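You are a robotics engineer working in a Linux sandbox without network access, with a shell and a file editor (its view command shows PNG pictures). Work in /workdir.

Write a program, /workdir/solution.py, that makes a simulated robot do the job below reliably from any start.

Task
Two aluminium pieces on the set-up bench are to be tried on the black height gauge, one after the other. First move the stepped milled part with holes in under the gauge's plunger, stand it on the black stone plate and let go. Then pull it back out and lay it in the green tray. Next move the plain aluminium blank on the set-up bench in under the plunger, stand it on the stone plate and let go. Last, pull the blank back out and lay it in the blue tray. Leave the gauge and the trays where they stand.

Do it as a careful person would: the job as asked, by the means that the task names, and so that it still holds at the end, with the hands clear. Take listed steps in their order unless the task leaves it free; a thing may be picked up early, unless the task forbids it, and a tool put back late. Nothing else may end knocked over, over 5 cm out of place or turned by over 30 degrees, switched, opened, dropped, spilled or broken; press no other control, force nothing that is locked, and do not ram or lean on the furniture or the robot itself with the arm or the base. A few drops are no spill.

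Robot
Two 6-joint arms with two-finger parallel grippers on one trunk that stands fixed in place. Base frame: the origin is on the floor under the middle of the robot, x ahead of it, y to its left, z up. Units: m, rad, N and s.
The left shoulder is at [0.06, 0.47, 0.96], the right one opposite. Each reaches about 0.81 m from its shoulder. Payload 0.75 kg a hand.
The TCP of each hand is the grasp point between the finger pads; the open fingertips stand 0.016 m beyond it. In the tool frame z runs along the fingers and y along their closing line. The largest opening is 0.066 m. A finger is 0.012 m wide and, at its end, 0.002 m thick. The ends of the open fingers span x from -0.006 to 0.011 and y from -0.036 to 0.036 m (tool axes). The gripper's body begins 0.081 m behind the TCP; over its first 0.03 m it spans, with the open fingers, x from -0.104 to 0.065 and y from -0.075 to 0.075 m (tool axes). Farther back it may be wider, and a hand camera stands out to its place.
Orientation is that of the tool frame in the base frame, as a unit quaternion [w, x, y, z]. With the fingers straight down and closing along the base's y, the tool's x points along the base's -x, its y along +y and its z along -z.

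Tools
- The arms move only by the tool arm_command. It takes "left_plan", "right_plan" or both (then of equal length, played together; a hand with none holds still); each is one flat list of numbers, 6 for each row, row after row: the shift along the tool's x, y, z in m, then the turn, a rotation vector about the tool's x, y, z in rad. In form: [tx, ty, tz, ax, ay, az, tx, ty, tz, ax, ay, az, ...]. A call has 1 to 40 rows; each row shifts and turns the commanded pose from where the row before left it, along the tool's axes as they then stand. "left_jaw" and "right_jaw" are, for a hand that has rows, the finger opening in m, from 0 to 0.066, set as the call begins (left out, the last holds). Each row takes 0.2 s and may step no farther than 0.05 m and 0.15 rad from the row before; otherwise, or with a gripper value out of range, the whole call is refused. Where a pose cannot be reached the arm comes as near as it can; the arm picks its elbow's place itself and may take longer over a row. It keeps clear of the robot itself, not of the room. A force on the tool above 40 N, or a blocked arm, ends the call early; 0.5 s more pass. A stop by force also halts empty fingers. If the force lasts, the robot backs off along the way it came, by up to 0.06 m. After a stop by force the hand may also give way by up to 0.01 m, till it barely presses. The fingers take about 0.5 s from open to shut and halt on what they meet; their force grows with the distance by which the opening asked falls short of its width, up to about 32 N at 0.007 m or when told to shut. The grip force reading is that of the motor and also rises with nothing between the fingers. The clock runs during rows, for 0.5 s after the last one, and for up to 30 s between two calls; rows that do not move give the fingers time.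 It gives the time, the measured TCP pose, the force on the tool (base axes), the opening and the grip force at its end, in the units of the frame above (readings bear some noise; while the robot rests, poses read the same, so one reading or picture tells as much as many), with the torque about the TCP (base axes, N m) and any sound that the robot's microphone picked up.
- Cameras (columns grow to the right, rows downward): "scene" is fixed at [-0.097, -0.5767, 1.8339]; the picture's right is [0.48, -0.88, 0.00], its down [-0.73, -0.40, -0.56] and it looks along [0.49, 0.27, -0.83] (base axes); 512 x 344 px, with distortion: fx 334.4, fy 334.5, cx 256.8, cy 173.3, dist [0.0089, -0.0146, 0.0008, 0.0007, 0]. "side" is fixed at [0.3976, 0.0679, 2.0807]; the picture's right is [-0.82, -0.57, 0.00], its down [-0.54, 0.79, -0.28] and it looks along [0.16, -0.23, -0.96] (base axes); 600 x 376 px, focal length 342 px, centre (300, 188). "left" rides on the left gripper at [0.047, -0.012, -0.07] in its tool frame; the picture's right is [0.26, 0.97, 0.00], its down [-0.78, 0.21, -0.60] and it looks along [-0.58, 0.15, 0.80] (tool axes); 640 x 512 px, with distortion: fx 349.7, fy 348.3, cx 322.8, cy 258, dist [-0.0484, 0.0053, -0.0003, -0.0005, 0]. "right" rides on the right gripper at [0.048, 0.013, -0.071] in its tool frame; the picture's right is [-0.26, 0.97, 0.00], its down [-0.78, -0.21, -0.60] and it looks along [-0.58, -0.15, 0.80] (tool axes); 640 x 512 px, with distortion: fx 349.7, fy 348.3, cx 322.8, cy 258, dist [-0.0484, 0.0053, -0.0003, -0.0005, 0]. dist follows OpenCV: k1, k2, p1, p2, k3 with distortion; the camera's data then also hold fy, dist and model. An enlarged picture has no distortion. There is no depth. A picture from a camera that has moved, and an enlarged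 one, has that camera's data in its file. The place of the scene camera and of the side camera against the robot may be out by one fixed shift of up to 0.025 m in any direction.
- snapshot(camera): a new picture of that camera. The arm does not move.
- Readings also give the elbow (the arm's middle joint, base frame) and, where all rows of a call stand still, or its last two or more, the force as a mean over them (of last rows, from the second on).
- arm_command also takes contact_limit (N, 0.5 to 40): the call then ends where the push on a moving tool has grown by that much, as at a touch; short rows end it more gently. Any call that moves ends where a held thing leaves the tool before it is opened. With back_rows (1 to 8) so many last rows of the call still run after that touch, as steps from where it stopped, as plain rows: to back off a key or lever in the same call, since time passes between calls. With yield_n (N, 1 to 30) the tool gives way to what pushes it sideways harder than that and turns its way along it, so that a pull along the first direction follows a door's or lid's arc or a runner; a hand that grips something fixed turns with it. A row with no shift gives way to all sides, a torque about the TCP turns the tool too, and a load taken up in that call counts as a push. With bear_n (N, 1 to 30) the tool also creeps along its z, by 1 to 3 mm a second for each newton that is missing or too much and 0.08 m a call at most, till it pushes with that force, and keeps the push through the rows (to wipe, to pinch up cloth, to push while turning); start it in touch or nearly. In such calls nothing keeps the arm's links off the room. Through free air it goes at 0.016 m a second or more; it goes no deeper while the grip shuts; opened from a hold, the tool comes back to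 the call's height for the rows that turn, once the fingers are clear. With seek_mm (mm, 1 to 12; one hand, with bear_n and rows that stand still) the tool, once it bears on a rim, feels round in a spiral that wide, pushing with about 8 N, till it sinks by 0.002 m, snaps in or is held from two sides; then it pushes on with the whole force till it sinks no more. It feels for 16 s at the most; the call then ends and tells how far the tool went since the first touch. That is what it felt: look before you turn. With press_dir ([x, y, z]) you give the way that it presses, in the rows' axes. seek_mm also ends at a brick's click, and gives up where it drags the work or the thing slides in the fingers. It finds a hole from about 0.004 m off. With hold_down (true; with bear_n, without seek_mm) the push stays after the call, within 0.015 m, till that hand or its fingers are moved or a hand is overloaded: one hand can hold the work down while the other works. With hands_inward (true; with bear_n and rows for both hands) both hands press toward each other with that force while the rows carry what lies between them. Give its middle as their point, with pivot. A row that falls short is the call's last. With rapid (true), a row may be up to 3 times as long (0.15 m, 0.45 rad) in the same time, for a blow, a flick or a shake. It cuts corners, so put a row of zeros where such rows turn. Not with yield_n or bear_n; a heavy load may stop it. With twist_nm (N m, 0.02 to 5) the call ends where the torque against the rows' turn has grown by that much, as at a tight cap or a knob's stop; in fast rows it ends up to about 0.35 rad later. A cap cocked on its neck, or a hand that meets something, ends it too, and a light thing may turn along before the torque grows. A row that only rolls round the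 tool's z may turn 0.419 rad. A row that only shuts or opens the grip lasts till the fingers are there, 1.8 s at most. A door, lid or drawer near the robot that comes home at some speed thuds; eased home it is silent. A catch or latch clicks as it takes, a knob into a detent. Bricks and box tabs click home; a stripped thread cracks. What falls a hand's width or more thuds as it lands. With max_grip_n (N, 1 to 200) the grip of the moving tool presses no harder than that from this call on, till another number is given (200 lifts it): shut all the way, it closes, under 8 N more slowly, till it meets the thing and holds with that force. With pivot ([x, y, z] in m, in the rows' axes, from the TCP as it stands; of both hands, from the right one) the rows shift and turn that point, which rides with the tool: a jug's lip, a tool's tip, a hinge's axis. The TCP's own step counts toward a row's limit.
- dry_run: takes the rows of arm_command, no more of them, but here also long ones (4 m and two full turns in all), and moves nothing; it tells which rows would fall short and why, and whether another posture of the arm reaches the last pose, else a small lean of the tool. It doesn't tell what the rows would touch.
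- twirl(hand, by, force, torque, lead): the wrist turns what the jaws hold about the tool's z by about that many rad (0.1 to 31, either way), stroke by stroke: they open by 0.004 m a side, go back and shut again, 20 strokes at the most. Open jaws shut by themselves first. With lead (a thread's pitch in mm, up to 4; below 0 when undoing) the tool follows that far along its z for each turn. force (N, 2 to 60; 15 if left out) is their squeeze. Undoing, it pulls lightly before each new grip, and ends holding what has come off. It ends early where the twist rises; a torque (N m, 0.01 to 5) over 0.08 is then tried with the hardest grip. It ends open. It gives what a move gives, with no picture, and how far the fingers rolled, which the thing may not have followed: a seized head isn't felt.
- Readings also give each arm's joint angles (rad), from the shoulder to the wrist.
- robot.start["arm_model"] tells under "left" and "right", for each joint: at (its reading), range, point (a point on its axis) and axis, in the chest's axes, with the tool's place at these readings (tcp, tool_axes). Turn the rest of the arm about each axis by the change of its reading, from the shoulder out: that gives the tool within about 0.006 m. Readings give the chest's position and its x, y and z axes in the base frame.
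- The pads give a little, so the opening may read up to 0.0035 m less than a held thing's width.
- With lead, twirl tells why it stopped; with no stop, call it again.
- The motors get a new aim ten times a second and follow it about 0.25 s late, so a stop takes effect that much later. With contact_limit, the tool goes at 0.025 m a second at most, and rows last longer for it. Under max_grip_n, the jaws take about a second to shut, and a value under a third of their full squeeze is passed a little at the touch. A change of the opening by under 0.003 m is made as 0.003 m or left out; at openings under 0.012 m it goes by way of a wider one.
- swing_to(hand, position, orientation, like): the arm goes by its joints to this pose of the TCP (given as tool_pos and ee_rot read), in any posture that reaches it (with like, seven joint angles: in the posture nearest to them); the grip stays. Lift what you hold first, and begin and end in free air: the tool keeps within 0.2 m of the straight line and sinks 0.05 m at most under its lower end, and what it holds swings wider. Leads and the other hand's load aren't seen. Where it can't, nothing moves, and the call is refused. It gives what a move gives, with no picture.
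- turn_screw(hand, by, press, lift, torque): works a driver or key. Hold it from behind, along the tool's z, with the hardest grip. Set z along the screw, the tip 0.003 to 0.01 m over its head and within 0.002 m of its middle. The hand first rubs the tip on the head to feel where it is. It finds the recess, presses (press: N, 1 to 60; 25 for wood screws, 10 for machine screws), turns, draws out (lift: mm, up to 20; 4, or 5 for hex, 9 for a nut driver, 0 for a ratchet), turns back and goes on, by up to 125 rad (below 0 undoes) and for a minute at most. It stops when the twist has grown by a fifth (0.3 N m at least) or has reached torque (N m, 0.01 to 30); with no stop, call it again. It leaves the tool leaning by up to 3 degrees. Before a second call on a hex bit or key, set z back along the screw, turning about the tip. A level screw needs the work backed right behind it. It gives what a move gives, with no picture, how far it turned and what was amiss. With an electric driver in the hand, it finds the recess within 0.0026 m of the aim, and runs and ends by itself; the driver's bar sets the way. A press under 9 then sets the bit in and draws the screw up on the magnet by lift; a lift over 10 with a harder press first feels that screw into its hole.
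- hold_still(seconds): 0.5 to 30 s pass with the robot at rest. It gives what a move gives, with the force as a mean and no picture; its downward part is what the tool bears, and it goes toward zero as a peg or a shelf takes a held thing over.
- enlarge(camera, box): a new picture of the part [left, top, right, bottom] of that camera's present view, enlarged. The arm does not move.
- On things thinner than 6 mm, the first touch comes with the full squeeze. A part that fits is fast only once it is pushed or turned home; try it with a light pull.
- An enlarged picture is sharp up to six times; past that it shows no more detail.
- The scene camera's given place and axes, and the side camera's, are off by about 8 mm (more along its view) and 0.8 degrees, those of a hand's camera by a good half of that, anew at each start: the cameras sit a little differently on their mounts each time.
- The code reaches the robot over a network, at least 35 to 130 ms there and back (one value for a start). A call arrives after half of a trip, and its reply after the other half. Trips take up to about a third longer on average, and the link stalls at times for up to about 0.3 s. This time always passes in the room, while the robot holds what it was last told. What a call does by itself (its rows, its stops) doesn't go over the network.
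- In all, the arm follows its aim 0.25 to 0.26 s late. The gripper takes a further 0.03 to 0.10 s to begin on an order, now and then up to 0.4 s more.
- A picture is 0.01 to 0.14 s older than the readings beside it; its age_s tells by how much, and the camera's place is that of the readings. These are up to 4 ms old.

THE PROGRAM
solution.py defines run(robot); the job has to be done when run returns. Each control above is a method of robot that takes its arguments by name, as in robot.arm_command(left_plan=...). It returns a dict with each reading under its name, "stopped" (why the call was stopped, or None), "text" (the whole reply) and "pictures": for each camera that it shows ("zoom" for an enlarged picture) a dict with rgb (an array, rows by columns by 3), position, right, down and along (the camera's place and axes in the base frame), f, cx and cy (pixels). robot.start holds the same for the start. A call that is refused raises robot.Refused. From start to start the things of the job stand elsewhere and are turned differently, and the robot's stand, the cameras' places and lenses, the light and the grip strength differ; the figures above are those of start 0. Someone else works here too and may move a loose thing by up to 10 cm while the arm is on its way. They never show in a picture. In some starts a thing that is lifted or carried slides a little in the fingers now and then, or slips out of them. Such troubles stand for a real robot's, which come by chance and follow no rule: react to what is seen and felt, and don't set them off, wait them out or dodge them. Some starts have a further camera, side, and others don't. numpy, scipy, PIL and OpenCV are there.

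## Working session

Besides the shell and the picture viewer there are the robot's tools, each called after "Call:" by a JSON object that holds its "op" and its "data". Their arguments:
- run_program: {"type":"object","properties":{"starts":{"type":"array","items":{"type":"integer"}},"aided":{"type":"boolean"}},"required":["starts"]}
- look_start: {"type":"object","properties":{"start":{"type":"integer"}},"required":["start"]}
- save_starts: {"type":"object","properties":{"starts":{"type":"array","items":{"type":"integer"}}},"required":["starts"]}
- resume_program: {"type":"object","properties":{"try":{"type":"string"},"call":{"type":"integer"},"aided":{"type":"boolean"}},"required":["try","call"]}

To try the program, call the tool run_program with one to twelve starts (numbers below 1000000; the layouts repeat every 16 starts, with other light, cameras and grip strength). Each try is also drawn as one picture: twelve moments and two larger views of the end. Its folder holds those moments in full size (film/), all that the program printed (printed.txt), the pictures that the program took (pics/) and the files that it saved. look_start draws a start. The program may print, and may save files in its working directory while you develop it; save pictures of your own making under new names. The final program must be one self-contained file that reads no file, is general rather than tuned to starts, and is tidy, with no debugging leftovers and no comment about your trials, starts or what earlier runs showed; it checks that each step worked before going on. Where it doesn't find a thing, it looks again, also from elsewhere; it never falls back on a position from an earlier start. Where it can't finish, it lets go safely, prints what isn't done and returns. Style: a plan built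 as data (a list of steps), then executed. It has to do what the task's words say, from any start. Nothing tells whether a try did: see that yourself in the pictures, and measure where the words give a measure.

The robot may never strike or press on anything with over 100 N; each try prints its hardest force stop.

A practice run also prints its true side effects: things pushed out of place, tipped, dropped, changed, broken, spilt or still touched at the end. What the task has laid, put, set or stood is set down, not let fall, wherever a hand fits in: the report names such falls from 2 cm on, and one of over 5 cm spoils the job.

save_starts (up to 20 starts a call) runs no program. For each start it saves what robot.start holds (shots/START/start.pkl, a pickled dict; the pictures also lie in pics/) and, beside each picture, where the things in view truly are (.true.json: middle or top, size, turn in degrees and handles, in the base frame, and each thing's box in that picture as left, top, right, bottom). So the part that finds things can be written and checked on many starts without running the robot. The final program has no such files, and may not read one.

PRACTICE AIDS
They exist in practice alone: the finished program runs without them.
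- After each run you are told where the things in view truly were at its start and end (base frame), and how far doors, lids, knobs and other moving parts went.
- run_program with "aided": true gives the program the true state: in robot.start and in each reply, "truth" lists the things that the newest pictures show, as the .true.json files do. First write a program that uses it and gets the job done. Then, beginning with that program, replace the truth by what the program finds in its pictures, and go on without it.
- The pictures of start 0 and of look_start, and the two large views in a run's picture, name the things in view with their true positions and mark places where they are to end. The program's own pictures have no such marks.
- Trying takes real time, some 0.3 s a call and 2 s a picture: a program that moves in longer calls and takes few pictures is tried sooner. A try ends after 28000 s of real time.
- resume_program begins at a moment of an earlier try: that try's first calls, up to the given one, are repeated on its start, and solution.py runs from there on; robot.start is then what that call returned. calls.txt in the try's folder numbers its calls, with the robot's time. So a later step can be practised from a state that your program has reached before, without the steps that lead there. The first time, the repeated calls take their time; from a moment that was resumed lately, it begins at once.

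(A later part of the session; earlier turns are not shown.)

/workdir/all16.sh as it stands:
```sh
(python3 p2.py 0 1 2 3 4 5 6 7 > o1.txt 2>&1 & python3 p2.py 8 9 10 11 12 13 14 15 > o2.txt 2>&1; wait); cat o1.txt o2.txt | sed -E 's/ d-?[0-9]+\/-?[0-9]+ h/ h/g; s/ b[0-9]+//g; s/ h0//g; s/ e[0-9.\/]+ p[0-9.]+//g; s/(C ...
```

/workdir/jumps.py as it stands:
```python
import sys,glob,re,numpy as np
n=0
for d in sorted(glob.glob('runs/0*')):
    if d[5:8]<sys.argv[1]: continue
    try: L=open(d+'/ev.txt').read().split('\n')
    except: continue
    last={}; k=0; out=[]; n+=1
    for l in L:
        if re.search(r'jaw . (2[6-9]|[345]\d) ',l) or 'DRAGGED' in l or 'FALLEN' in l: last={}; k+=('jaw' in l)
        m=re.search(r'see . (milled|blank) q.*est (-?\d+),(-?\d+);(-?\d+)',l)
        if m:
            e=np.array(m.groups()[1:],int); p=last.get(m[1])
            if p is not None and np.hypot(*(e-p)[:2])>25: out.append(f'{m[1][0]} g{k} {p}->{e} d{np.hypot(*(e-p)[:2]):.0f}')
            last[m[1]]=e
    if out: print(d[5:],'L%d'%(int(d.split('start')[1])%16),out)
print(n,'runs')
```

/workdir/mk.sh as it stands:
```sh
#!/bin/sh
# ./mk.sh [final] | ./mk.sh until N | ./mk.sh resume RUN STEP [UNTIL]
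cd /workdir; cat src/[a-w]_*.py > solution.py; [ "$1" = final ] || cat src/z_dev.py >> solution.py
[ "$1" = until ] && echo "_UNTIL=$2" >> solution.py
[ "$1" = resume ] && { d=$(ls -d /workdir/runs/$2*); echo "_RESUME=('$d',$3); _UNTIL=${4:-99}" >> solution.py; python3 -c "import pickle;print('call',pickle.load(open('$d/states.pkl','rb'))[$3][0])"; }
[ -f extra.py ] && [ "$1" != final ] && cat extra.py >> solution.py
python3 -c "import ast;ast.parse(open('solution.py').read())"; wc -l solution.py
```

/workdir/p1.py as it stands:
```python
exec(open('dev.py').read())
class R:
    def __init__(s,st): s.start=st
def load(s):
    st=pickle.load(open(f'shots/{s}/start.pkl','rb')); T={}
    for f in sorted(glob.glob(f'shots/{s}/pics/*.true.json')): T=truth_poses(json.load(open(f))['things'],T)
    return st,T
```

```bash
cd /workdir && sed -n 331,606p src/g_job.py
```

```text
            self.look_at(arm, self.gauge, 0.16)

    # Moving

    def busy_hands(self, arm):
        """The other hand, if it holds something; else it is at rest."""
        return [hand_body(other.side, other.gap, other.pose) for other in self.arms if other is not arm and other.held]

    def obstacles(self, arm):
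        """What an empty hand has to keep clear of."""
        return [self.gauge.lifted(self.rise) if body is self.gauge and self.rise else body
                for body in self.map.placed()] + self.busy_hands(arm)

    def rest(self, arm):
        if not arm.held and np.abs(arm.joints - resting(arm)).max() > 0.2:
            arm.follow(travelling_way(arm, resting(arm), self.obstacles(arm)), 0.04, learn=False)

    def travel(self, arm, joints):
        self.rest(self.other(arm))
        arm.follow(travelling_way(arm, joints, self.obstacles(arm)), 0.04, learn=False)

    def come_near(self, arm, pose, body, looks=0):
        """Bring the hand just short of a pose at the body, and say whether the body shows there, unmoved.

        The more looks from farther off have found it there, the less clearly it has to show.
        """
        before = body.pose
        self.travel(arm, arm.joints_for(backed(pose, STAND_OFF)))
        arm.reach(backed(pose, LOOKOUT), 0.004)
        seen = self.map.sight(self.hand_view(arm), body, 0.05, SEEN - 0.06 * looks)
        if seen and separation(body.pose, before) < 0.008:
            return True
        self.look_at(arm, body)
        return False

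    @staticmethod
    def close_on(arm, pose, body, width, force):
        """Go in to the pose and shut the fingers; their opening has to show the width of the body."""
        arm.reach(backed(pose, 0.035), 0.002)
        arm.reach(pose)
        hold = inverse(body.pose) @ arm.pose
        arm.held = Held(body, squared(hold) if isinstance(body, Piece) and not body.is_tilted else hold, width)
        arm.jaw(0.0, force)
        if abs(arm.gap - width) > 0.0065:
            raise Setback(f"the {arm.side} hand has not got the {body.name}")

    def move(self, piece, plan):
        """Look at the piece, grip it, carry out the Motion that plan() gives then, let go, and return that Motion."""
        motion = plan()
        self.hold_plunger(motion.rise)
        self.look_at(motion.arm or self.nearest_arm(piece), piece)
        for looks in range(4):
            motion = plan()
            self.hold_plunger(motion.rise)
            if motion.arm is None:
                return motion
            arm, pose = motion.arm, piece.pose @ motion.hold
            if not self.come_near(arm, over_middle(piece, pose) if motion.manner == DRAG else pose, piece, looks):
                continue
            if motion.manner == DRAG:
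                self.drag(arm, piece, piece.pose @ motion.hold, motion.way[-1])
            else:
                self.close_on(arm, piece.pose @ motion.hold, piece, motion.width, 200.0)
                (self.lift_over if motion.manner == LIFT else self.slide)(arm, motion.way)
                self.set_down(arm)
            self.hold_plunger(0.0)
            return motion
        raise Setback(f"the {piece.name} does not keep its place")

    def slide(self, arm, way):
        """Slide the held piece along the way, with an early glance at the gauge. A stretched arm leans on it."""
        piece = arm.held.body
        way = [partway(arm.pose, way[0], 0.5), way[0]] if len(way) == 1 else way
        for i, pose in enumerate(way, 1):
            lifted = apply(pose @ inverse(arm.held.hold), piece.points)[:, 2].min() > piece.place[2] + 0.004
            stretched = min(arm.joints[2], arm.joints_for(pose)[2]) < 0.8
            arm.bias *= lifted == (arm.load > 0)
            arm.load = piece.mass if lifted else -0.3 if stretched else -0.1
            arm.line(pose, 0.008, learn=False)
            if i == 1:
                self.glance(arm)
            goal = pose if lifted else shifted(pose, UP * (arm.pose - pose)[2, 3])
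            arm.settle(goal, 0.002, 3 if i == len(way) else 1)

    def lift_over(self, arm, way):
        """Lift the held piece and bring it to just above the end of the way."""
        piece = arm.held.body
        route = carrying_way(arm, piece, arm.held.hold, arm.pose, way[-1], self.map.placed(but=piece))
        if route is None:
            raise Setback(f"there is no free way for the {piece.name}")
        arm.load = piece.mass
        arm.reach(arm.pose_at(route[0]), 0.003)
        for part in np.array_split(route[1:], len(route) // 7 + 1):
            arm.follow(part, 0.016)
        self.glance(arm)
        arm.reach(shifted(way[-1], UP * 0.006), 0.0025)

    def drag(self, arm, piece, above, end):
        """From above the piece, bear down with shut fingers on its far edge, draw it along, and take the hand off."""
        arm.jaw(0.0, 10.0)
        try:
            arm.reach(above, 0.003)
            arm.load = -0.9
            arm.line(shifted(above, -UP * HOOK_DEPTH), 0.006, learn=False)
            arm.line(end, 0.006, learn=False)
            piece.pose = shifted(piece.pose, (arm.pose - above)[:3, 3] * (1, 1, 0))
        finally:
            self.map.loosen(piece, piece.doubt(0.01, 0.2), keep=1.0)
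            arm.load = 0.0
            arm.line(shifted(arm.pose, UP * HOOK_DEPTH), 0.006, learn=False)
            arm.line(backed(arm.pose, STAND_OFF))
            arm.jaw(OPEN)

    def carry(self, piece, goals):
        """Carry the piece to one of goals(); where that is hard or cannot be done, first to a handier pose."""
        def plan():
            nonlocal direct
            wanted = goals()
            direct = self.best_motion(piece, piece.pose, wanted)
            if direct.cost < wanted[1].min(initial=np.inf) + 6:
                return direct
            options = [(motion.cost + min(self.best_motion(piece, motion.goal, wanted).cost, 100) + 3 * moves, motion)
                       for motion in self.detours(piece)]
            return min([(direct.cost, direct), *options], key=lambda option: option[0])[1]

        direct = None
        for moves in range(5):
            motion = self.move(piece, plan)
            if motion.arm is None:
                break
            self.look_at(motion.arm, piece)
            if motion is direct:
                return
        raise Setback(f"the {piece.name} lies where no hand can carry it from")

    def note_place(self, arm, doubt):
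        """Put the held piece on the map, upright on what is under it, and say how high above that it is."""
        piece = arm.held.body
        pose = arm.pose @ inverse(arm.held.hold)
        middle = apply(pose, piece.middle)
        piece.fallen |= piece.is_tilted
        piece.pose = upright(np.r_[middle[:2], self.map.floor(middle)], bearing(pose[:, 0]))
        self.map.loosen(piece, piece.doubt(doubt, 14 * doubt), keep=1.0)
        return (apply(pose, piece.points)[:, 2].min() if piece.fallen else pose[2, 3]) - piece.place[2]

    def set_down(self, arm):
        """Lower the held piece onto what is under it, let go, and draw the hand back."""
        arm.line(shifted(arm.pose, -UP * (self.note_place(arm, 0.006) + 0.004)), 0.006, learn=False)
        self.release(arm)

    def put_by(self, arm):
        """Bring the held piece, upright, over the nearest level spot that has room for it, and set it down."""
        piece, steps = arm.held.body, span(-0.08, 0.08, 0.01)
        height = max(self.note_place(arm, 0.0), 0.0) + piece.place[2]
        places = piece.place + np.column_stack(combinations(steps, steps, 0.0))
        costs = np.linalg.norm(places - piece.place, axis=1) / 0.003
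        places[:, 2] = self.map.floor(places)
        costs[~self.map.is_level(places, 0.012) | (places[:, 2] > height)] = np.inf
        goals = free_goals(piece, upright(places, piece.yaw), costs, self.map.placed(but=piece))[0]
        if len(goals) and not piece.fallen:
            arm.line(shifted(goals[0, 0], UP * (height - goals[0, 0, 2, 3])) @ arm.held.hold, 0.008)
        self.set_down(arm)

    @staticmethod
    def release(arm):
        arm.jaw(OPEN)
        arm.held, arm.load, arm.bias = None, 0.0, np.zeros((2, 6))
        arm.line(backed(arm.pose, 0.03), 0.01)
        arm.line(backed(arm.pose, STAND_OFF - 0.03))

    def hold_plunger(self, rise):
        """Have the left hand hold the plunger up by rise, or, if that is zero, not at all."""
        if rise != self.rise:
            self.let_go()
            if rise:
                self.lift_plunger(rise)

    def lift_plunger(self, rise):
        """Have the left hand take the plunger by its knob and lift it."""
        arm, gauge = self.left, self.gauge
        self.look_at(arm, gauge, 0.16)
        for looks in range(3):
            hold = plunger_hold(arm, gauge, rise)
            if hold is None:
                raise Setback("the plunger is out of the left hand's reach")
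            grip = inverse(gauge.pose) @ hold
            if self.come_near(arm, hold, gauge, looks):
                self.close_on(arm, gauge.pose @ grip, gauge, KNOB_WIDTH, 14.0)
                arm.line(shifted(arm.pose, UP * rise), 0.006)
                arm.settle(shifted(gauge.pose @ arm.held.hold, UP * rise), 0.003)
                self.rise = rise
                return
        raise Setback("the gauge does not show clearly")

    def lower_plunger(self):
        """Ease the plunger down till it all but rests, on a piece if one is under it, and let go."""
        arm = self.left
        tops = [PLATE_TOP + body.height for body in self.map.placed()
                if isinstance(body, Piece) and self.is_under_plunger(body)]
        rise = max(tops + [PLUNGER_TIP]) - PLUNGER_TIP + 0.003
        arm.line(shifted(self.gauge.pose @ arm.held.hold, UP * rise), 0.005, learn=False)
        self.rise = 0.0
        self.release(arm)

    def let_go(self):
        """Set down whatever the hands still hold."""
        for arm in self.arms:
            if arm.held and arm.held.body is self.gauge:
                self.lower_plunger()
            elif arm.held and abs(arm.gap - arm.held.width) < 0.0065:
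                self.put_by(arm)
            elif arm.held:
                self.note_place(arm, 0.02)
                arm.held.body.fallen = True
                self.release(arm)
        return True

    def set_right(self, piece):
        """Find where a fallen piece has come to rest; unless it stands, turn it upright, if need be in stages."""
        def plan():
            goals = self.righting_goals(piece)
            return best_of(plan_righting(arm, piece, *goals, self.map.placed(but=piece)) for arm in self.arms)

        for _ in range(4):
            if piece.fallen:
                self.find_fallen(piece)
            if not piece.is_tilted:
                return True
            if self.move(piece, plan).arm is None:
                raise Setback(f"there is no way to grip the fallen {piece.name}")
        return False

    def recover(self):
        """Put in order what a setback has left behind."""
        return self.let_go() and all(self.set_right(body) for body in self.map.placed() if isinstance(body, Piece))


Step = namedtuple("Step", "words action things")

PLAN = [
    Step("bring the arms to rest", Job.get_ready, ()),
    Step("find the gauge, the trays and the pieces", Job.survey, ()),
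    Step("stand the milled part on the stone plate", Job.stand_on_plate, ("milled part", "green tray")),
    Step("move the milled part in under the plunger and let go", Job.slide_under, ("milled part", "green tray")),
    Step("pull the milled part back out", Job.pull_out, ("milled part", "green tray")),
    Step("lay the milled part in the green tray", Job.lay, ("milled part", "green tray")),
    Step("stand the blank on the stone plate", Job.stand_on_plate, ("blank", "blue tray")),
    Step("move the blank in under the plunger and let go", Job.slide_under, ("blank", "blue tray")),
    Step("pull the blank back out", Job.pull_out, ("blank", "blue tray")),
    Step("lay the blank in the blue tray", Job.lay, ("blank", "blue tray")),
    Step("take the hands clear", Job.stand_clear, ()),
]
TRIES = 5


def attempt(action, *arguments):
    """Run an action, and say whether it worked."""
    try:
        return action(*arguments)
    except Setback as setback:
        print("Setback:", setback)
        return False


def run(robot):
    """Carry out the plan. Where a step keeps failing, let go, take the hands clear and say what is not done."""
    job = Job(robot)
    for number, step in enumerate(PLAN):
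        things = [job.things[name] for name in step.things]
        if any(attempt(job.recover) and attempt(step.action, job, *things) for _ in range(TRIES)):
            print("Done:", step.words)
        else:
            any(attempt(job.let_go) for _ in range(TRIES))
            attempt(job.stand_clear)
            print("Not done:", "; ".join(left.words for left in PLAN[number:-1]))
            return
```

```bash
cd /workdir && cat p2.py && echo ------- && cat p10.py && echo ------ && cat p16.py
```

```text
exec(open('p1.py').read())
# kinematic mock: checks planning only
rng=np.random.default_rng(0); OUT=[]
def follow(self,route,pace,learn=True):
    route=np.vstack([self.joints,route]); P=self.pose_at(np.linspace(route[:-1],route[1:],8)).reshape(-1,4,4)
    if all(b.pose is not None for b in J.map.bodies):
        ob=[b for b in J.obstacles(self) if not isinstance(b,Piece)]
        pts=apply(P,hand_points(self.side,self.gap))
        for c,who in [(b.distance(pts).min(),b.name[:2]) for b in ob]+[(pts[...,2].min()-BENCH,'be')]:
            if c<J.low and not(self.held and self.held.body is J.gauge): J.low,J.who=c,who+('H' if self.held else '')
    if self.held and self.held.body is not J.gauge: J.bends+=list(route[:,2]); J.pitch=min(J.pitch,route[:,4].min())
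    if not((route[1:]>Arm.LOW-.1)&(route[1:]<Arm.HIGH+.1)).all(): OUT.append(f'LIMIT{route[-1].round(2)}')
    self.joints=route[-1]
def jaw(self,o,f=200): self.gap=o or (self.held.width if self.held else 0)
Arm.follow=follow; Arm.jaw=jaw; Arm.anchor=lambda s:None; Arm.view=lambda s:type('V',(),{})()
Map.sight=lambda s,v,b,r,e=0:True; Job.glance=lambda s,a:None
def find(self,b,p=None): b.pose=T[b.name.split()[0]]; self.map.loosen(b,b.doubt(.1,.5))
Job.find=find
_mv=Job.move
def mv(self,piece,plan):
    m=_mv(self,piece,plan)
    dip=lambda P: np.degrees(np.arcsin(-P[2,2]))
    if m.arm:
        g=m.goal[:3,3]; ref=min([self.gauge,self.things['green tray'],self.things['blue tray']],key=lambda b:np.linalg.norm(b.place-g)); pad=(m.hold@PAD)[:3,3]
        OUT.append(f"{'W' if len(m.way)>1 else dict(lift='C',slide='S',drag='D')[m.manner]}{m.arm.side[0]} c{m.cost:.0f} d{dip(m.hold):.0f}/{dip(m.way[-1]):.0f} h{np.degrees(wrapped(bearing(m.hold[:,2]),np.pi)):.0f} b{np.hypot(*pad[:2])*1e3:.0f} ({(g-ref.place)[0]*1e3:.0f},{(g-ref.place)[1]*1e3:.0f};{np.degrees(wrapped(bearing(m.goal[:,0]),np.pi)):.0f})"+self.txt)
    else: OUT.append('-')
    return m
Job.move=mv
_sd=Job.set_down
def sd(self,arm):
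    p=arm.held.body; _sd(self,arm); p.pose=nudged(p.pose,rng.normal(size=6)*[.002,.002,0,0,0,.04]); b=self.bends; self.txt=f' m{self.low*1e3:.0f}{self.who} e{b[0]:.2f}/{min(b):.2f}/{b[-1]:.2f} p{self.pitch:.2f}'.replace('0.','.'); self.low=1; self.bends=[]; self.pitch=9
Job.set_down=sd
_lp=Job.lift_plunger
def lp(self,r):
    _lp(self,r); OUT.append("P%d"%(r*1e3)); self.low=1
Job.lift_plunger=lp
_n=Job.drag
def drag(self,arm,p,h,e):
    _n(self,arm,p,h,e); a=arm.joints
    for k in range(20):
        q=nudged(p.pose,rng.normal(size=6)*[.005,.005,0,0,0,.2])
        if p.gap_to(self.gauge.place,q)>.004: p.pose=q; break
    self.txt=f' m{self.low*1e3:.0f}{self.who} roll{np.degrees(np.arcsin(h[2,1])):.0f}'; self.low=1
Job.drag=drag
_i=Job.__init__
def init(self,r):
    global J; _i(self,r); J=self; self.low=1; self.bends=[]; self.pitch=9
Job.__init__=init
_p=print
def print(*a):
    if a[0]!='Done:': OUT.append(' '.join(map(str,a))[:70])
    elif 'green' in a[1]: OUT.append('\n      ')
if __name__=='__main__':
  for s in map(int,sys.argv[1:]):
    st,T=load(s); OUT.clear(); t=time.time(); run(R(st)); _p(s,f'[{time.time()-t:.0f}s]',' | '.join(OUT),flush=True)
-------
# p10.py seed count : mock runs of one piece with a disturbance on the plate
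exec(open('p2.py').read().split("if __name__")[0])
_cn=Job.come_near; ST={}
def cn(self,arm,pose,body,looks=0):
    if isinstance(body,Piece) and self.stands_on(body,self.gauge) and not ST['done']:
        ST['n']-=1
        if ST['n']<0:
            for k in range(2000):
                q=body.pose.copy(); q[:3,3]=apply(self.gauge.pose,(r2.uniform(-.04,.04),r2.uniform(-.03,.065),PLATE_TOP)); d=np.linalg.norm(q[:3,3]-body.place)
                if .04<d<.1 and body.gap_to(self.gauge.place,q)>.004 and distance_to(body.solids,apply(inverse(q),apply(self.gauge.pose,[(0,.106,.043)]))).min()>.014:
                    body.pose=q; ST['done']=f"{body.name[0]}{ST['k']} ({(q[0,3]-self.gauge.place[0])*1e3:.0f},{(q[1,3]-self.gauge.place[1])*1e3:.0f};{np.degrees(wrapped(body.yaw,np.pi)):.0f})"; OUT.clear(); return False
    return _cn(self,arm,pose,body,looks)
Job.come_near=cn
FULL=list(PLAN); import re
for seed in range(int(sys.argv[1]),int(sys.argv[1])+int(sys.argv[2])):
    r2=np.random.default_rng(seed); L=seed%16; k=r2.integers(3); ST.update(n=k,k=k,done=None)
    PLAN[:]=FULL[:2]+(FULL[2:6] if r2.random()<.5 else FULL[6:10])+FULL[10:]
    st,T=load(L); OUT.clear(); t=time.time(); run(R(st))
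    txt=re.sub(r' d-?\d+/-?\d+ h-?\d+ b\d+| e[\d./]+ p[\d.]+| \(.*?\)','',' | '.join(OUT)).replace('\n','')
    _p(seed,'L%d'%L,ST['done'],'FAIL' if 'Not done' in txt else 'ok',txt[:170],flush=True)
------
# p16.py LAYOUT... : per yaw, spots (of 16) with no grip / with neither grip nor hook
exec(open('p2.py').read().split("if __name__")[0])
YS=(-30,-15,0,15,30,45,60,75,90)
for L in map(int,sys.argv[1:]):
    st,T=load(L); J=Job(R(st)); J.get_ready(); J.survey(); g=J.gauge
    hold=plunger_hold(J.left,g,HIGH_RISE); s=f'L{L:2d} ({g.place[0]*1e3:.0f},{g.place[1]*1e3:4.0f})'+('H' if hold is not None else ' ')
    for name in ('milled part','blank'):
        p=J.things[name]; old=p.pose; ob=list(J.map.placed(but=p)); s+=' |'
        ways=[(a,ob) for a in J.arms]+[(J.right,[g.lifted(HIGH_RISE),hand_body('left',KNOB_WIDTH,hold)])] if hold is not None else [(a,ob) for a in J.arms]
        for w in YS:
            ng=nn=0
            for x in (-25,-8,8,25):
                for y in (-15,5,25,45):
                    p.pose=g.pose@upright((x/1e3,y/1e3,PLATE_TOP),w*DEGREE); ok=False
                    for a,o in ways:
                        gr,c=holds(a,p,p.pose,False,o)
                        if len(c) and (c+cramp(clearance(hand_points(a.side,p.width),p.pose@gr,o))).min()<25: ok=True; break
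                    if not ok:
                        ng+=1; nn+=not any(hooks(a,p,ob)[1].min(initial=99)<25 for a in J.arms)
            s+=f' {ng:2d}/{nn:<2d}'
        p.pose=old
    _p(s,flush=True)
```

```bash
cd /workdir && ./mk.sh >/dev/null; time sh all16.sh; cat p1.py | head -30
```

```text
0 [59s] Cr c19 h-7 | Wr c18 (-4,-5;50) | Sr c1 (-44,-34;52) | Cr c15 h-90 m2beH | | Cr c18 | Wr c18 (-6,0;0) | Sr c1 (-44,-34;-15) | Cr c0
1 [37s] Cr c21 | Wr c21 (-3,-5;60) | Sr c1 (-52,30;60) | Cl c2 h-90 | | Cr c19 | Wr c19 (-6,-2;20) | Sr c1 (-52,-34;15) | Cr c0
2 [26s] Cr c2 | P24 | Sr c2 (0,0;70) | Sr c2 (-52,22;67) | Cl c1 h-90 | | Cr c1 | P24 | Sr c1 (0,0;20) | Sr c1 (-52,-34;15) | Cr c0
3 [28s] Cr c3 | P24 | Sr c3 (0,0;70) | Sr c2 (-52,22;67) | Cl c1 h-90 | | Cr c3 h-8 | P24 | Sr c1 (0,0;20) | Sr c1 (-52,-34;15) | Cr c0
4 [28s] Cr c2 | P24 | Sr c2 (0,0;70) | Sl c2 h-90 (-44,30;75) | Cl c1 h-90 | | Cr c2 | P24 | Sr c1 (0,0;60) | Sr c1 (-44,-42;60) | Cr c0
5 [36s] Cr c2 | P24 | Sr c2 (0,0;80) | Sr c3 (-52,22;67) m5gaH | Cl c1 h-90 | | Cr c1 | P24 | Sr c1 (0,0;0) | Sr c1 (-44,-34;-15) | Cr c0
6 [15s] Cr c21 h-15 | P24 | Sr c11 (-12,-14;50) | Sr c5 (-52,22;60) | Cl c1 h-90 | | Cr c16 h-8 | P24 | Sr c8 (-7,-10;55) m5bl | Sr c8 (-60,-50;68) | Cr c4 h-8 m8blH
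7 [40s] Cr c32 h-90 | Wl c20 (-6,2;-15) | Sl c1 (-44,46;-15) | Cl c0 | | Sr c7 h15 (-2,-233;-9) | Cr c21 | P24 | Sr c11 (-10,-6;30) | Sl c11 (-60,-50;22) | Cr c7 h7 m4beH
8 [19s] Cr c11 h-7 | P24 | Sr c6 (-3,-5;65) m3blH | Sl c5 h-90 (-44,38;82) | Cl c1 h-90 | | Cr c9 | P24 | Sr c5 (-5,-3;25) | Sr c4 (-52,-42;22) | Cr c2 m8blH
9 [20s] Cr c13 h-7 | P24 | Sr c7 (-5,-11;65) m3blH | Sr c4 (-52,22;67) | Cl c1 h-90 | | Cr c10 | P24 | Sr c6 (-5,-3;25) | Sr c6 (-52,-42;15) | Cr c4 h7 m8blH
10 [28s] Cr c2 | P24 | Sr c2 (0,0;70) | Sr c2 (-52,22;67) | Cl c1 h-90 | | Cr c1 | P24 | Sr c1 (0,0;15) | Sr c1 (-52,-34;15) | Cr c0
11 [30s] Cr c2 | P24 | Sr c2 (0,0;75) | Sr c2 (-52,22;67) | Cl c1 h-90 | | Cr c1 | P24 | Sr c1 (0,0;80) | Sr c0 (-44,-34;-90) | Cr c0
12 [25s] Cr c3 | P24 | Sr c3 (0,0;70) | Sl c2 h-90 (-44,30;75) | Cl c1 h-90 | | Cr c2 | P24 | Sr c2 (0,0;65) | Sr c1 (-52,-34;75) | Cr c1 h-8
13 [31s] Cr c2 | P24 | Sr c2 (0,0;65) | Sr c2 (-52,22;60) m8gaH | Cl c1 h-90 | | Cr c3 h-7 | P24 | Sr c1 (0,0;70) | Sr c1 (-44,-34;90) | Cr c1 h-7
14 [28s] Cr c2 | P24 | Sr c2 (0,0;70) | Sl c2 h-90 (-44,38;75) | Cl c1 h-90 | | Cr c3 h7 | P24 | Sr c1 (0,0;60) | Sr c1 (-44,-42;60) | Cr c0
15 [34s] Cr c2 | P24 | Sr c2 (0,0;65) | Sr c2 (-52,22;60) | Cl c1 h-90 | | Cr c1 | P24 | Sr c1 (0,0;5) | Sr c1 (-44,-34;-15) | Cr c1 h7
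exec(open('dev.py').read())
class R:
    def __init__(s,st): s.start=st
def load(s):
    st=pickle.load(open(f'shots/{s}/start.pkl','rb')); T={}
    for f in sorted(glob.glob(f'shots/{s}/pics/*.true.json')): T=truth_poses(json.load(open(f))['things'],T)
    return st,T
real	4m28.368s
user	7m45.240s
sys	0m15.238s
```

```bash
cd /workdir; python3 jumps.py 38 2>&1 | head -50
```

```text
0 runs
```

```bash
cd /workdir && cat jumps.py; python3 jumps.py 042 2>&1 | head -50; ls runs | tail -30 | head -40
```

```text
import sys,glob,re,numpy as np
n=0
for d in sorted(glob.glob('runs/0*')):
    if d[5:8]<sys.argv[1]: continue
    try: L=open(d+'/ev.txt').read().split('\n')
    except: continue
    last={}; k=0; out=[]; n+=1
    for l in L:
        if re.search(r'jaw . (2[6-9]|[345]\d) ',l) or 'DRAGGED' in l or 'FALLEN' in l: last={}; k+=('jaw' in l)
        m=re.search(r'see . (milled|blank) q.*est (-?\d+),(-?\d+);(-?\d+)',l)
        if m:
            e=np.array(m.groups()[1:],int); p=last.get(m[1])
            if p is not None and np.hypot(*(e-p)[:2])>25: out.append(f'{m[1][0]} g{k} {p}->{e} d{np.hypot(*(e-p)[:2]):.0f}')
            last[m[1]]=e
    if out: print(d[5:],'L%d'%(int(d.split('start')[1])%16),out)
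print(n,'runs')
042_start114 L2 ['b g5 [-52 -32  15]->[21 -9 15] d77']
042_start116 L4 ['m g1 [-42 -36  68]->[ 0 30 66] d78']
042_start117 L5 ['m g2 [ 4 -1 80]->[24 22 83] d30']
042_start118 L6 ['m g3 [-53 -48  57]->[ 9 -2 57] d77']
042_start119 L7 ['b g6 [-57 -45  31]->[-13  39  31] d95']
042_start120 L8 ['m g1 [-62 -51  61]->[ 2 16 55] d93']
042_start121 L9 ['m g1 [-58 -50  60]->[-16  31  59] d91']
042_start122 L10 ['m g1 [-38 -31  68]->[21  1 71] d67']
042_start123 L11 ['m g3 [-51  21  60]->[-21  14  54] d31']
042_start126 L14 ['b g5 [-52 -41  62]->[ 6 12 62] d79']
12 runs
037_start86
037_start91
038_start100
038_start101
038_start102
038_start103
038_start104
038_start105
038_start106
038_start107
038_start108
038_start109
038_start112
038_start113
040_start105
041_start50
041_start57
041_start63
042_start114
042_start115
042_start116
042_start117
042_start118
042_start119
042_start120
042_start121
042_start122
042_start123
042_start126
042_start127
```

```bash
cd /workdir && time python3 p16.py 0 1 2 4 6 7 8 9 13 2>&1 | head -20
```

```text
L 0 (632,-175)  |  4/4   2/2   1/0   3/2   3/2   4/2   3/2   2/1   2/1  |  2/2   0/0   1/1   1/1   2/2   1/1   1/0   1/0   2/0 
L 1 (620, -68)  |  4/2   2/2   1/0   3/2   4/3   4/2   3/2   2/2   2/2  |  2/2   0/0   0/0   1/1   2/2   1/1   1/0   1/0   2/0 
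L 2 (620,   7)H |  3/1   2/1   0/0   0/0   0/0   1/0   1/0   2/0   2/2  |  2/1   0/0   0/0   0/0   0/0   0/0   0/0   0/0   1/1 
L 4 (620,   9)H |  3/1   2/1   0/0   0/0   0/0   1/0   1/0   2/0   2/2  |  2/1   0/0   0/0   0/0   0/0   0/0   0/0   0/0   2/2 
L 6 (670,  77)H |  4/1   3/2   1/1   3/2   7/4  10/4   8/4   6/4   6/4  |  2/1   0/0   0/0   1/1   5/4   7/4  10/6  13/7  15/7 
L 7 (638, 125)H |  4/4   3/2   1/1   3/3   4/4   9/9  10/8   7/5   6/4  |  2/2   0/0   1/1   1/1   2/2   5/5  11/9  10/7  12/6 
L 8 (648,  75)H |  4/2   3/2   1/1   3/3   5/3   6/4   6/4   5/4   6/4  |  2/1   0/0   0/0   1/1   2/1   3/2   4/3   5/3  11/7 
L 9 (654,  75)H |  4/2   3/2   1/1   3/3   6/4   6/3   7/4   5/4   6/4  |  2/1   0/0   0/0   1/1   3/2   4/3   6/4   9/5  12/7 
L13 (620, -38)  |  4/3   2/2   1/0   3/2   4/2   4/2   3/2   3/2   2/2  |  2/2   0/0   0/0   1/1   2/2   1/1   1/0   1/0   1/0 
real	2m26.936s
user	2m24.349s
sys	0m2.731s
```

```bash
cd /workdir; for f in p9 p11 p14 p15; do echo "== $f"; cat $f.py; done | cut -c1-260
```

```text
== p9
# coverage with the plunger held high
exec(open('p2.py').read().split("if __name__")[0])
YAW={0:(52,-15),1:(60,30),4:(67,60),5:(75,90),6:(60,60),7:(-60,-45),8:(60,22),9:(60,55),15:(67,0),12:(67,45)}
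RISE=float(sys.argv[1]); PLUNGER_RISE=RISE
for L in map(int,sys.argv[2:]):
    st,T=load(L); J=Job(R(st)); J.get_ready(); J.survey(); rows={}
    hold=plunger_hold(J.left,J.gauge,[J.gauge]); _p('hold',hold is not None)
    J.gauge.solids[7]=post(0,0,.004,PLUNGER_TIP+RISE,.181)
    for k,(name,tray) in enumerate((('milled part','green tray'),('blank','blue tray'))):
        p=J.things[name]; old=p.pose
        for x in (40,25,10):
            s=''
            for y in (70,50,30,10,-10,-25):
                p.pose=J.gauge.pose@upright((x/1e3,y/1e3,PLATE_TOP),YAW[L][k]*DEGREE); pts=apply(p.pose,p.points)
                if J.gauge.margin(pts).min()<-.008 or p.distance(apply(J.gauge.pose,(0,.106,.043)))<.014: s+='    .'; continue
                m=J.helped_entry(p,p.pose,J.plunger_goals(p,J.things[tray])) if hold is not None else Motion()
                s+=('_' if not J.is_clear_of_plunger(p) else ' ').rjust(2)+(f'h{min(m.cost,99):02.0f}' if m.arm else '---')
            rows[x]=rows.get(x,'')+s+'   |'
        p.pose=old
    _p('layout',L,YAW[L]); [_p(f'{x:4d}',r) for x,r in rows.items()]; sys.stdout.flush()
== p11
exec(open('p2.py').read().split("if __name__")[0])
CASES=[(3,'m',24,25,70),(3,'m',24,40,68),(12,'b',32,52,66),(12,'b',30,60,64),(13,'b',40,60,73),(6,'m',39,30,49),(6,'m',35,-26,59),(8,'m',38,39,62),(0,'m',30,51,48),(9,'m',25,22,60),(15,'m',30,50,67),(4,'m',35,40,67)]
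for L,n,x,y,w in CASES[int(sys.argv[1])::2]:
    st,T=load(L); J=Job(R(st)); J.get_ready(); J.survey(); p=J.things[{'m':'milled part','b':'blank'}[n]]
    p.pose=J.gauge.pose@upright((x/1e3,y/1e3,PLATE_TOP),w*DEGREE); s=f'L{L} {n} {x},{y};{w} gauge {J.gauge.place[:2]*1e3}'
    for rise in (.05,.065):
        hold=plunger_hold(J.left,J.gauge,rise)
        if hold is None: s+=' nohold'; continue
        ob=[J.gauge.lifted(rise),hand_body('left',KNOB_WIDTH,hold)]
        s+=f' | holds {holds(J.right,p,p.pose,False,ob)[1].min(initial=99):.0f} hooks {hooks(J.right,p,ob)[1].min(initial=99):.0f}'
    for a in J.arms:
        s+=f' | free{a.side[0]} {holds(a,p,p.pose,False,[])[1].min(initial=99):.0f} {hooks(a,p,[])[1].min(initial=99):.0f}'
    _p(s,flush=True)
== p14
exec(open('p2.py').read().split("if __name__")[0])
CASES=[(3,'m',24,25,70),(3,'m',24,40,68),(12,'b',32,52,66),(13,'b',40,60,73),(6,'m',39,30,49),(6,'m',35,-26,59),(8,'m',38,39,62),(0,'m',30,51,48),(9,'m',25,22,60),
(0,'b',39,29,0),(8,'m',33,3,78),(1,'m',33,28,76),(4,'b',20,54,63),(5,'m',30,45,68),(6,'m',37,-17,-17),(6,'b',39,-7,54),(13,'b',39,19,70),(15,'m',33,57,70),(15,'m',37,47,71),(9,'m',39,45,65)]
if len(sys.argv)>2: exec(open(sys.argv[2]).read())
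for L,n,x,y,w in CASES[int(sys.argv[1])::2]:
    st,T=load(L); J=Job(R(st)); J.get_ready(); J.survey(); p=J.things[{'m':'milled part','b':'blank'}[n]]
    p.pose=J.gauge.pose@upright((x/1e3,y/1e3,PLATE_TOP),w*DEGREE); t=time.time()
    _p(f'L{L} {n} {x},{y};{w}',' '.join(f"{m.manner}{m.arm.side[0]}{m.cost:.0f}{'P'*bool(m.rise)}({(m.goal[0,3]-J.gauge.place[0])*1e3:.0f},{(m.goal[1,3]-J.gauge.place[1])*1e3:.0f})" for m in J.detours(p)),f'[{time.time()-t:.0f}s]',flush=True)
== p15
src=open('p14.py').read().split("if len(sys.argv)>2")[0]; exec(src)
for L,n,x,y,w in CASES[int(sys.argv[1])::2]:
    st,T=load(L); J=Job(R(st)); J.get_ready(); J.survey(); p=J.things[{'m':'milled part','b':'blank'}[n]]
    p.pose=J.gauge.pose@upright((x/1e3,y/1e3,PLATE_TOP),w*DEGREE); t=time.time(); s=f'L{L} {n} {x},{y};{w}'
    for arm in J.arms:
      shut=hand_points(arm.side,0.)
      for q in range(4):
        half,side=((p.length/2,p.width/2),(p.width/2,p.length/2))[q%2]; nrm=level(p.yaw+q*np.pi/2); tan=level(p.yaw+(q+1)*np.pi/2)
        a,sw,dip,roll=combinations(np.array([-.6,0,.6])*side,span(-70,70,10),span(15,65,7),span(-180,165,15))
        tips=p.place+nrm*(half+.008)+a[:,None]*tan+UP*(p.height-.012)
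        att=tool_pose(tips,bearing(p.place-arm.chain.shoulder)+sw*DEGREE,dip*DEGREE)@frame(turn(UP,roll*DEGREE))@inverse(FINGERTIP)
        P,c=least(att,arm.effort(att)+arm.effort(backed(att,.05),least_bend=.3),99999)
        if not len(P): continue
        P=P[clearance(shut,P,[J.gauge])>.003]
        if not len(P): continue
        P=P[clearance(shut,P,[p])>0]
        if not len(P): continue
        P=P[clearance(shut,backed(shifted(P,UP*.012),.05),[J.gauge,p])>.003]
        d=0; 
        while len(P) and d<.06:
            Q=shifted(P,-nrm*(d+.01)); ok=(clearance(shut,Q,[J.gauge])>.003)&np.isfinite(arm.effort(Q))
            if not ok.any() : break
            P=P[ok]; d+=.01
        if d>=.02: s+=f' | {arm.side[0]} to{np.degrees(bearing(-nrm)):.0f} {d*1e3-8:.0f}mm n{len(P)} r{np.degrees(np.arctan2(P[0,2,1],-P[0,2,0])):.0f}'
    _p(s,flush=True)
```

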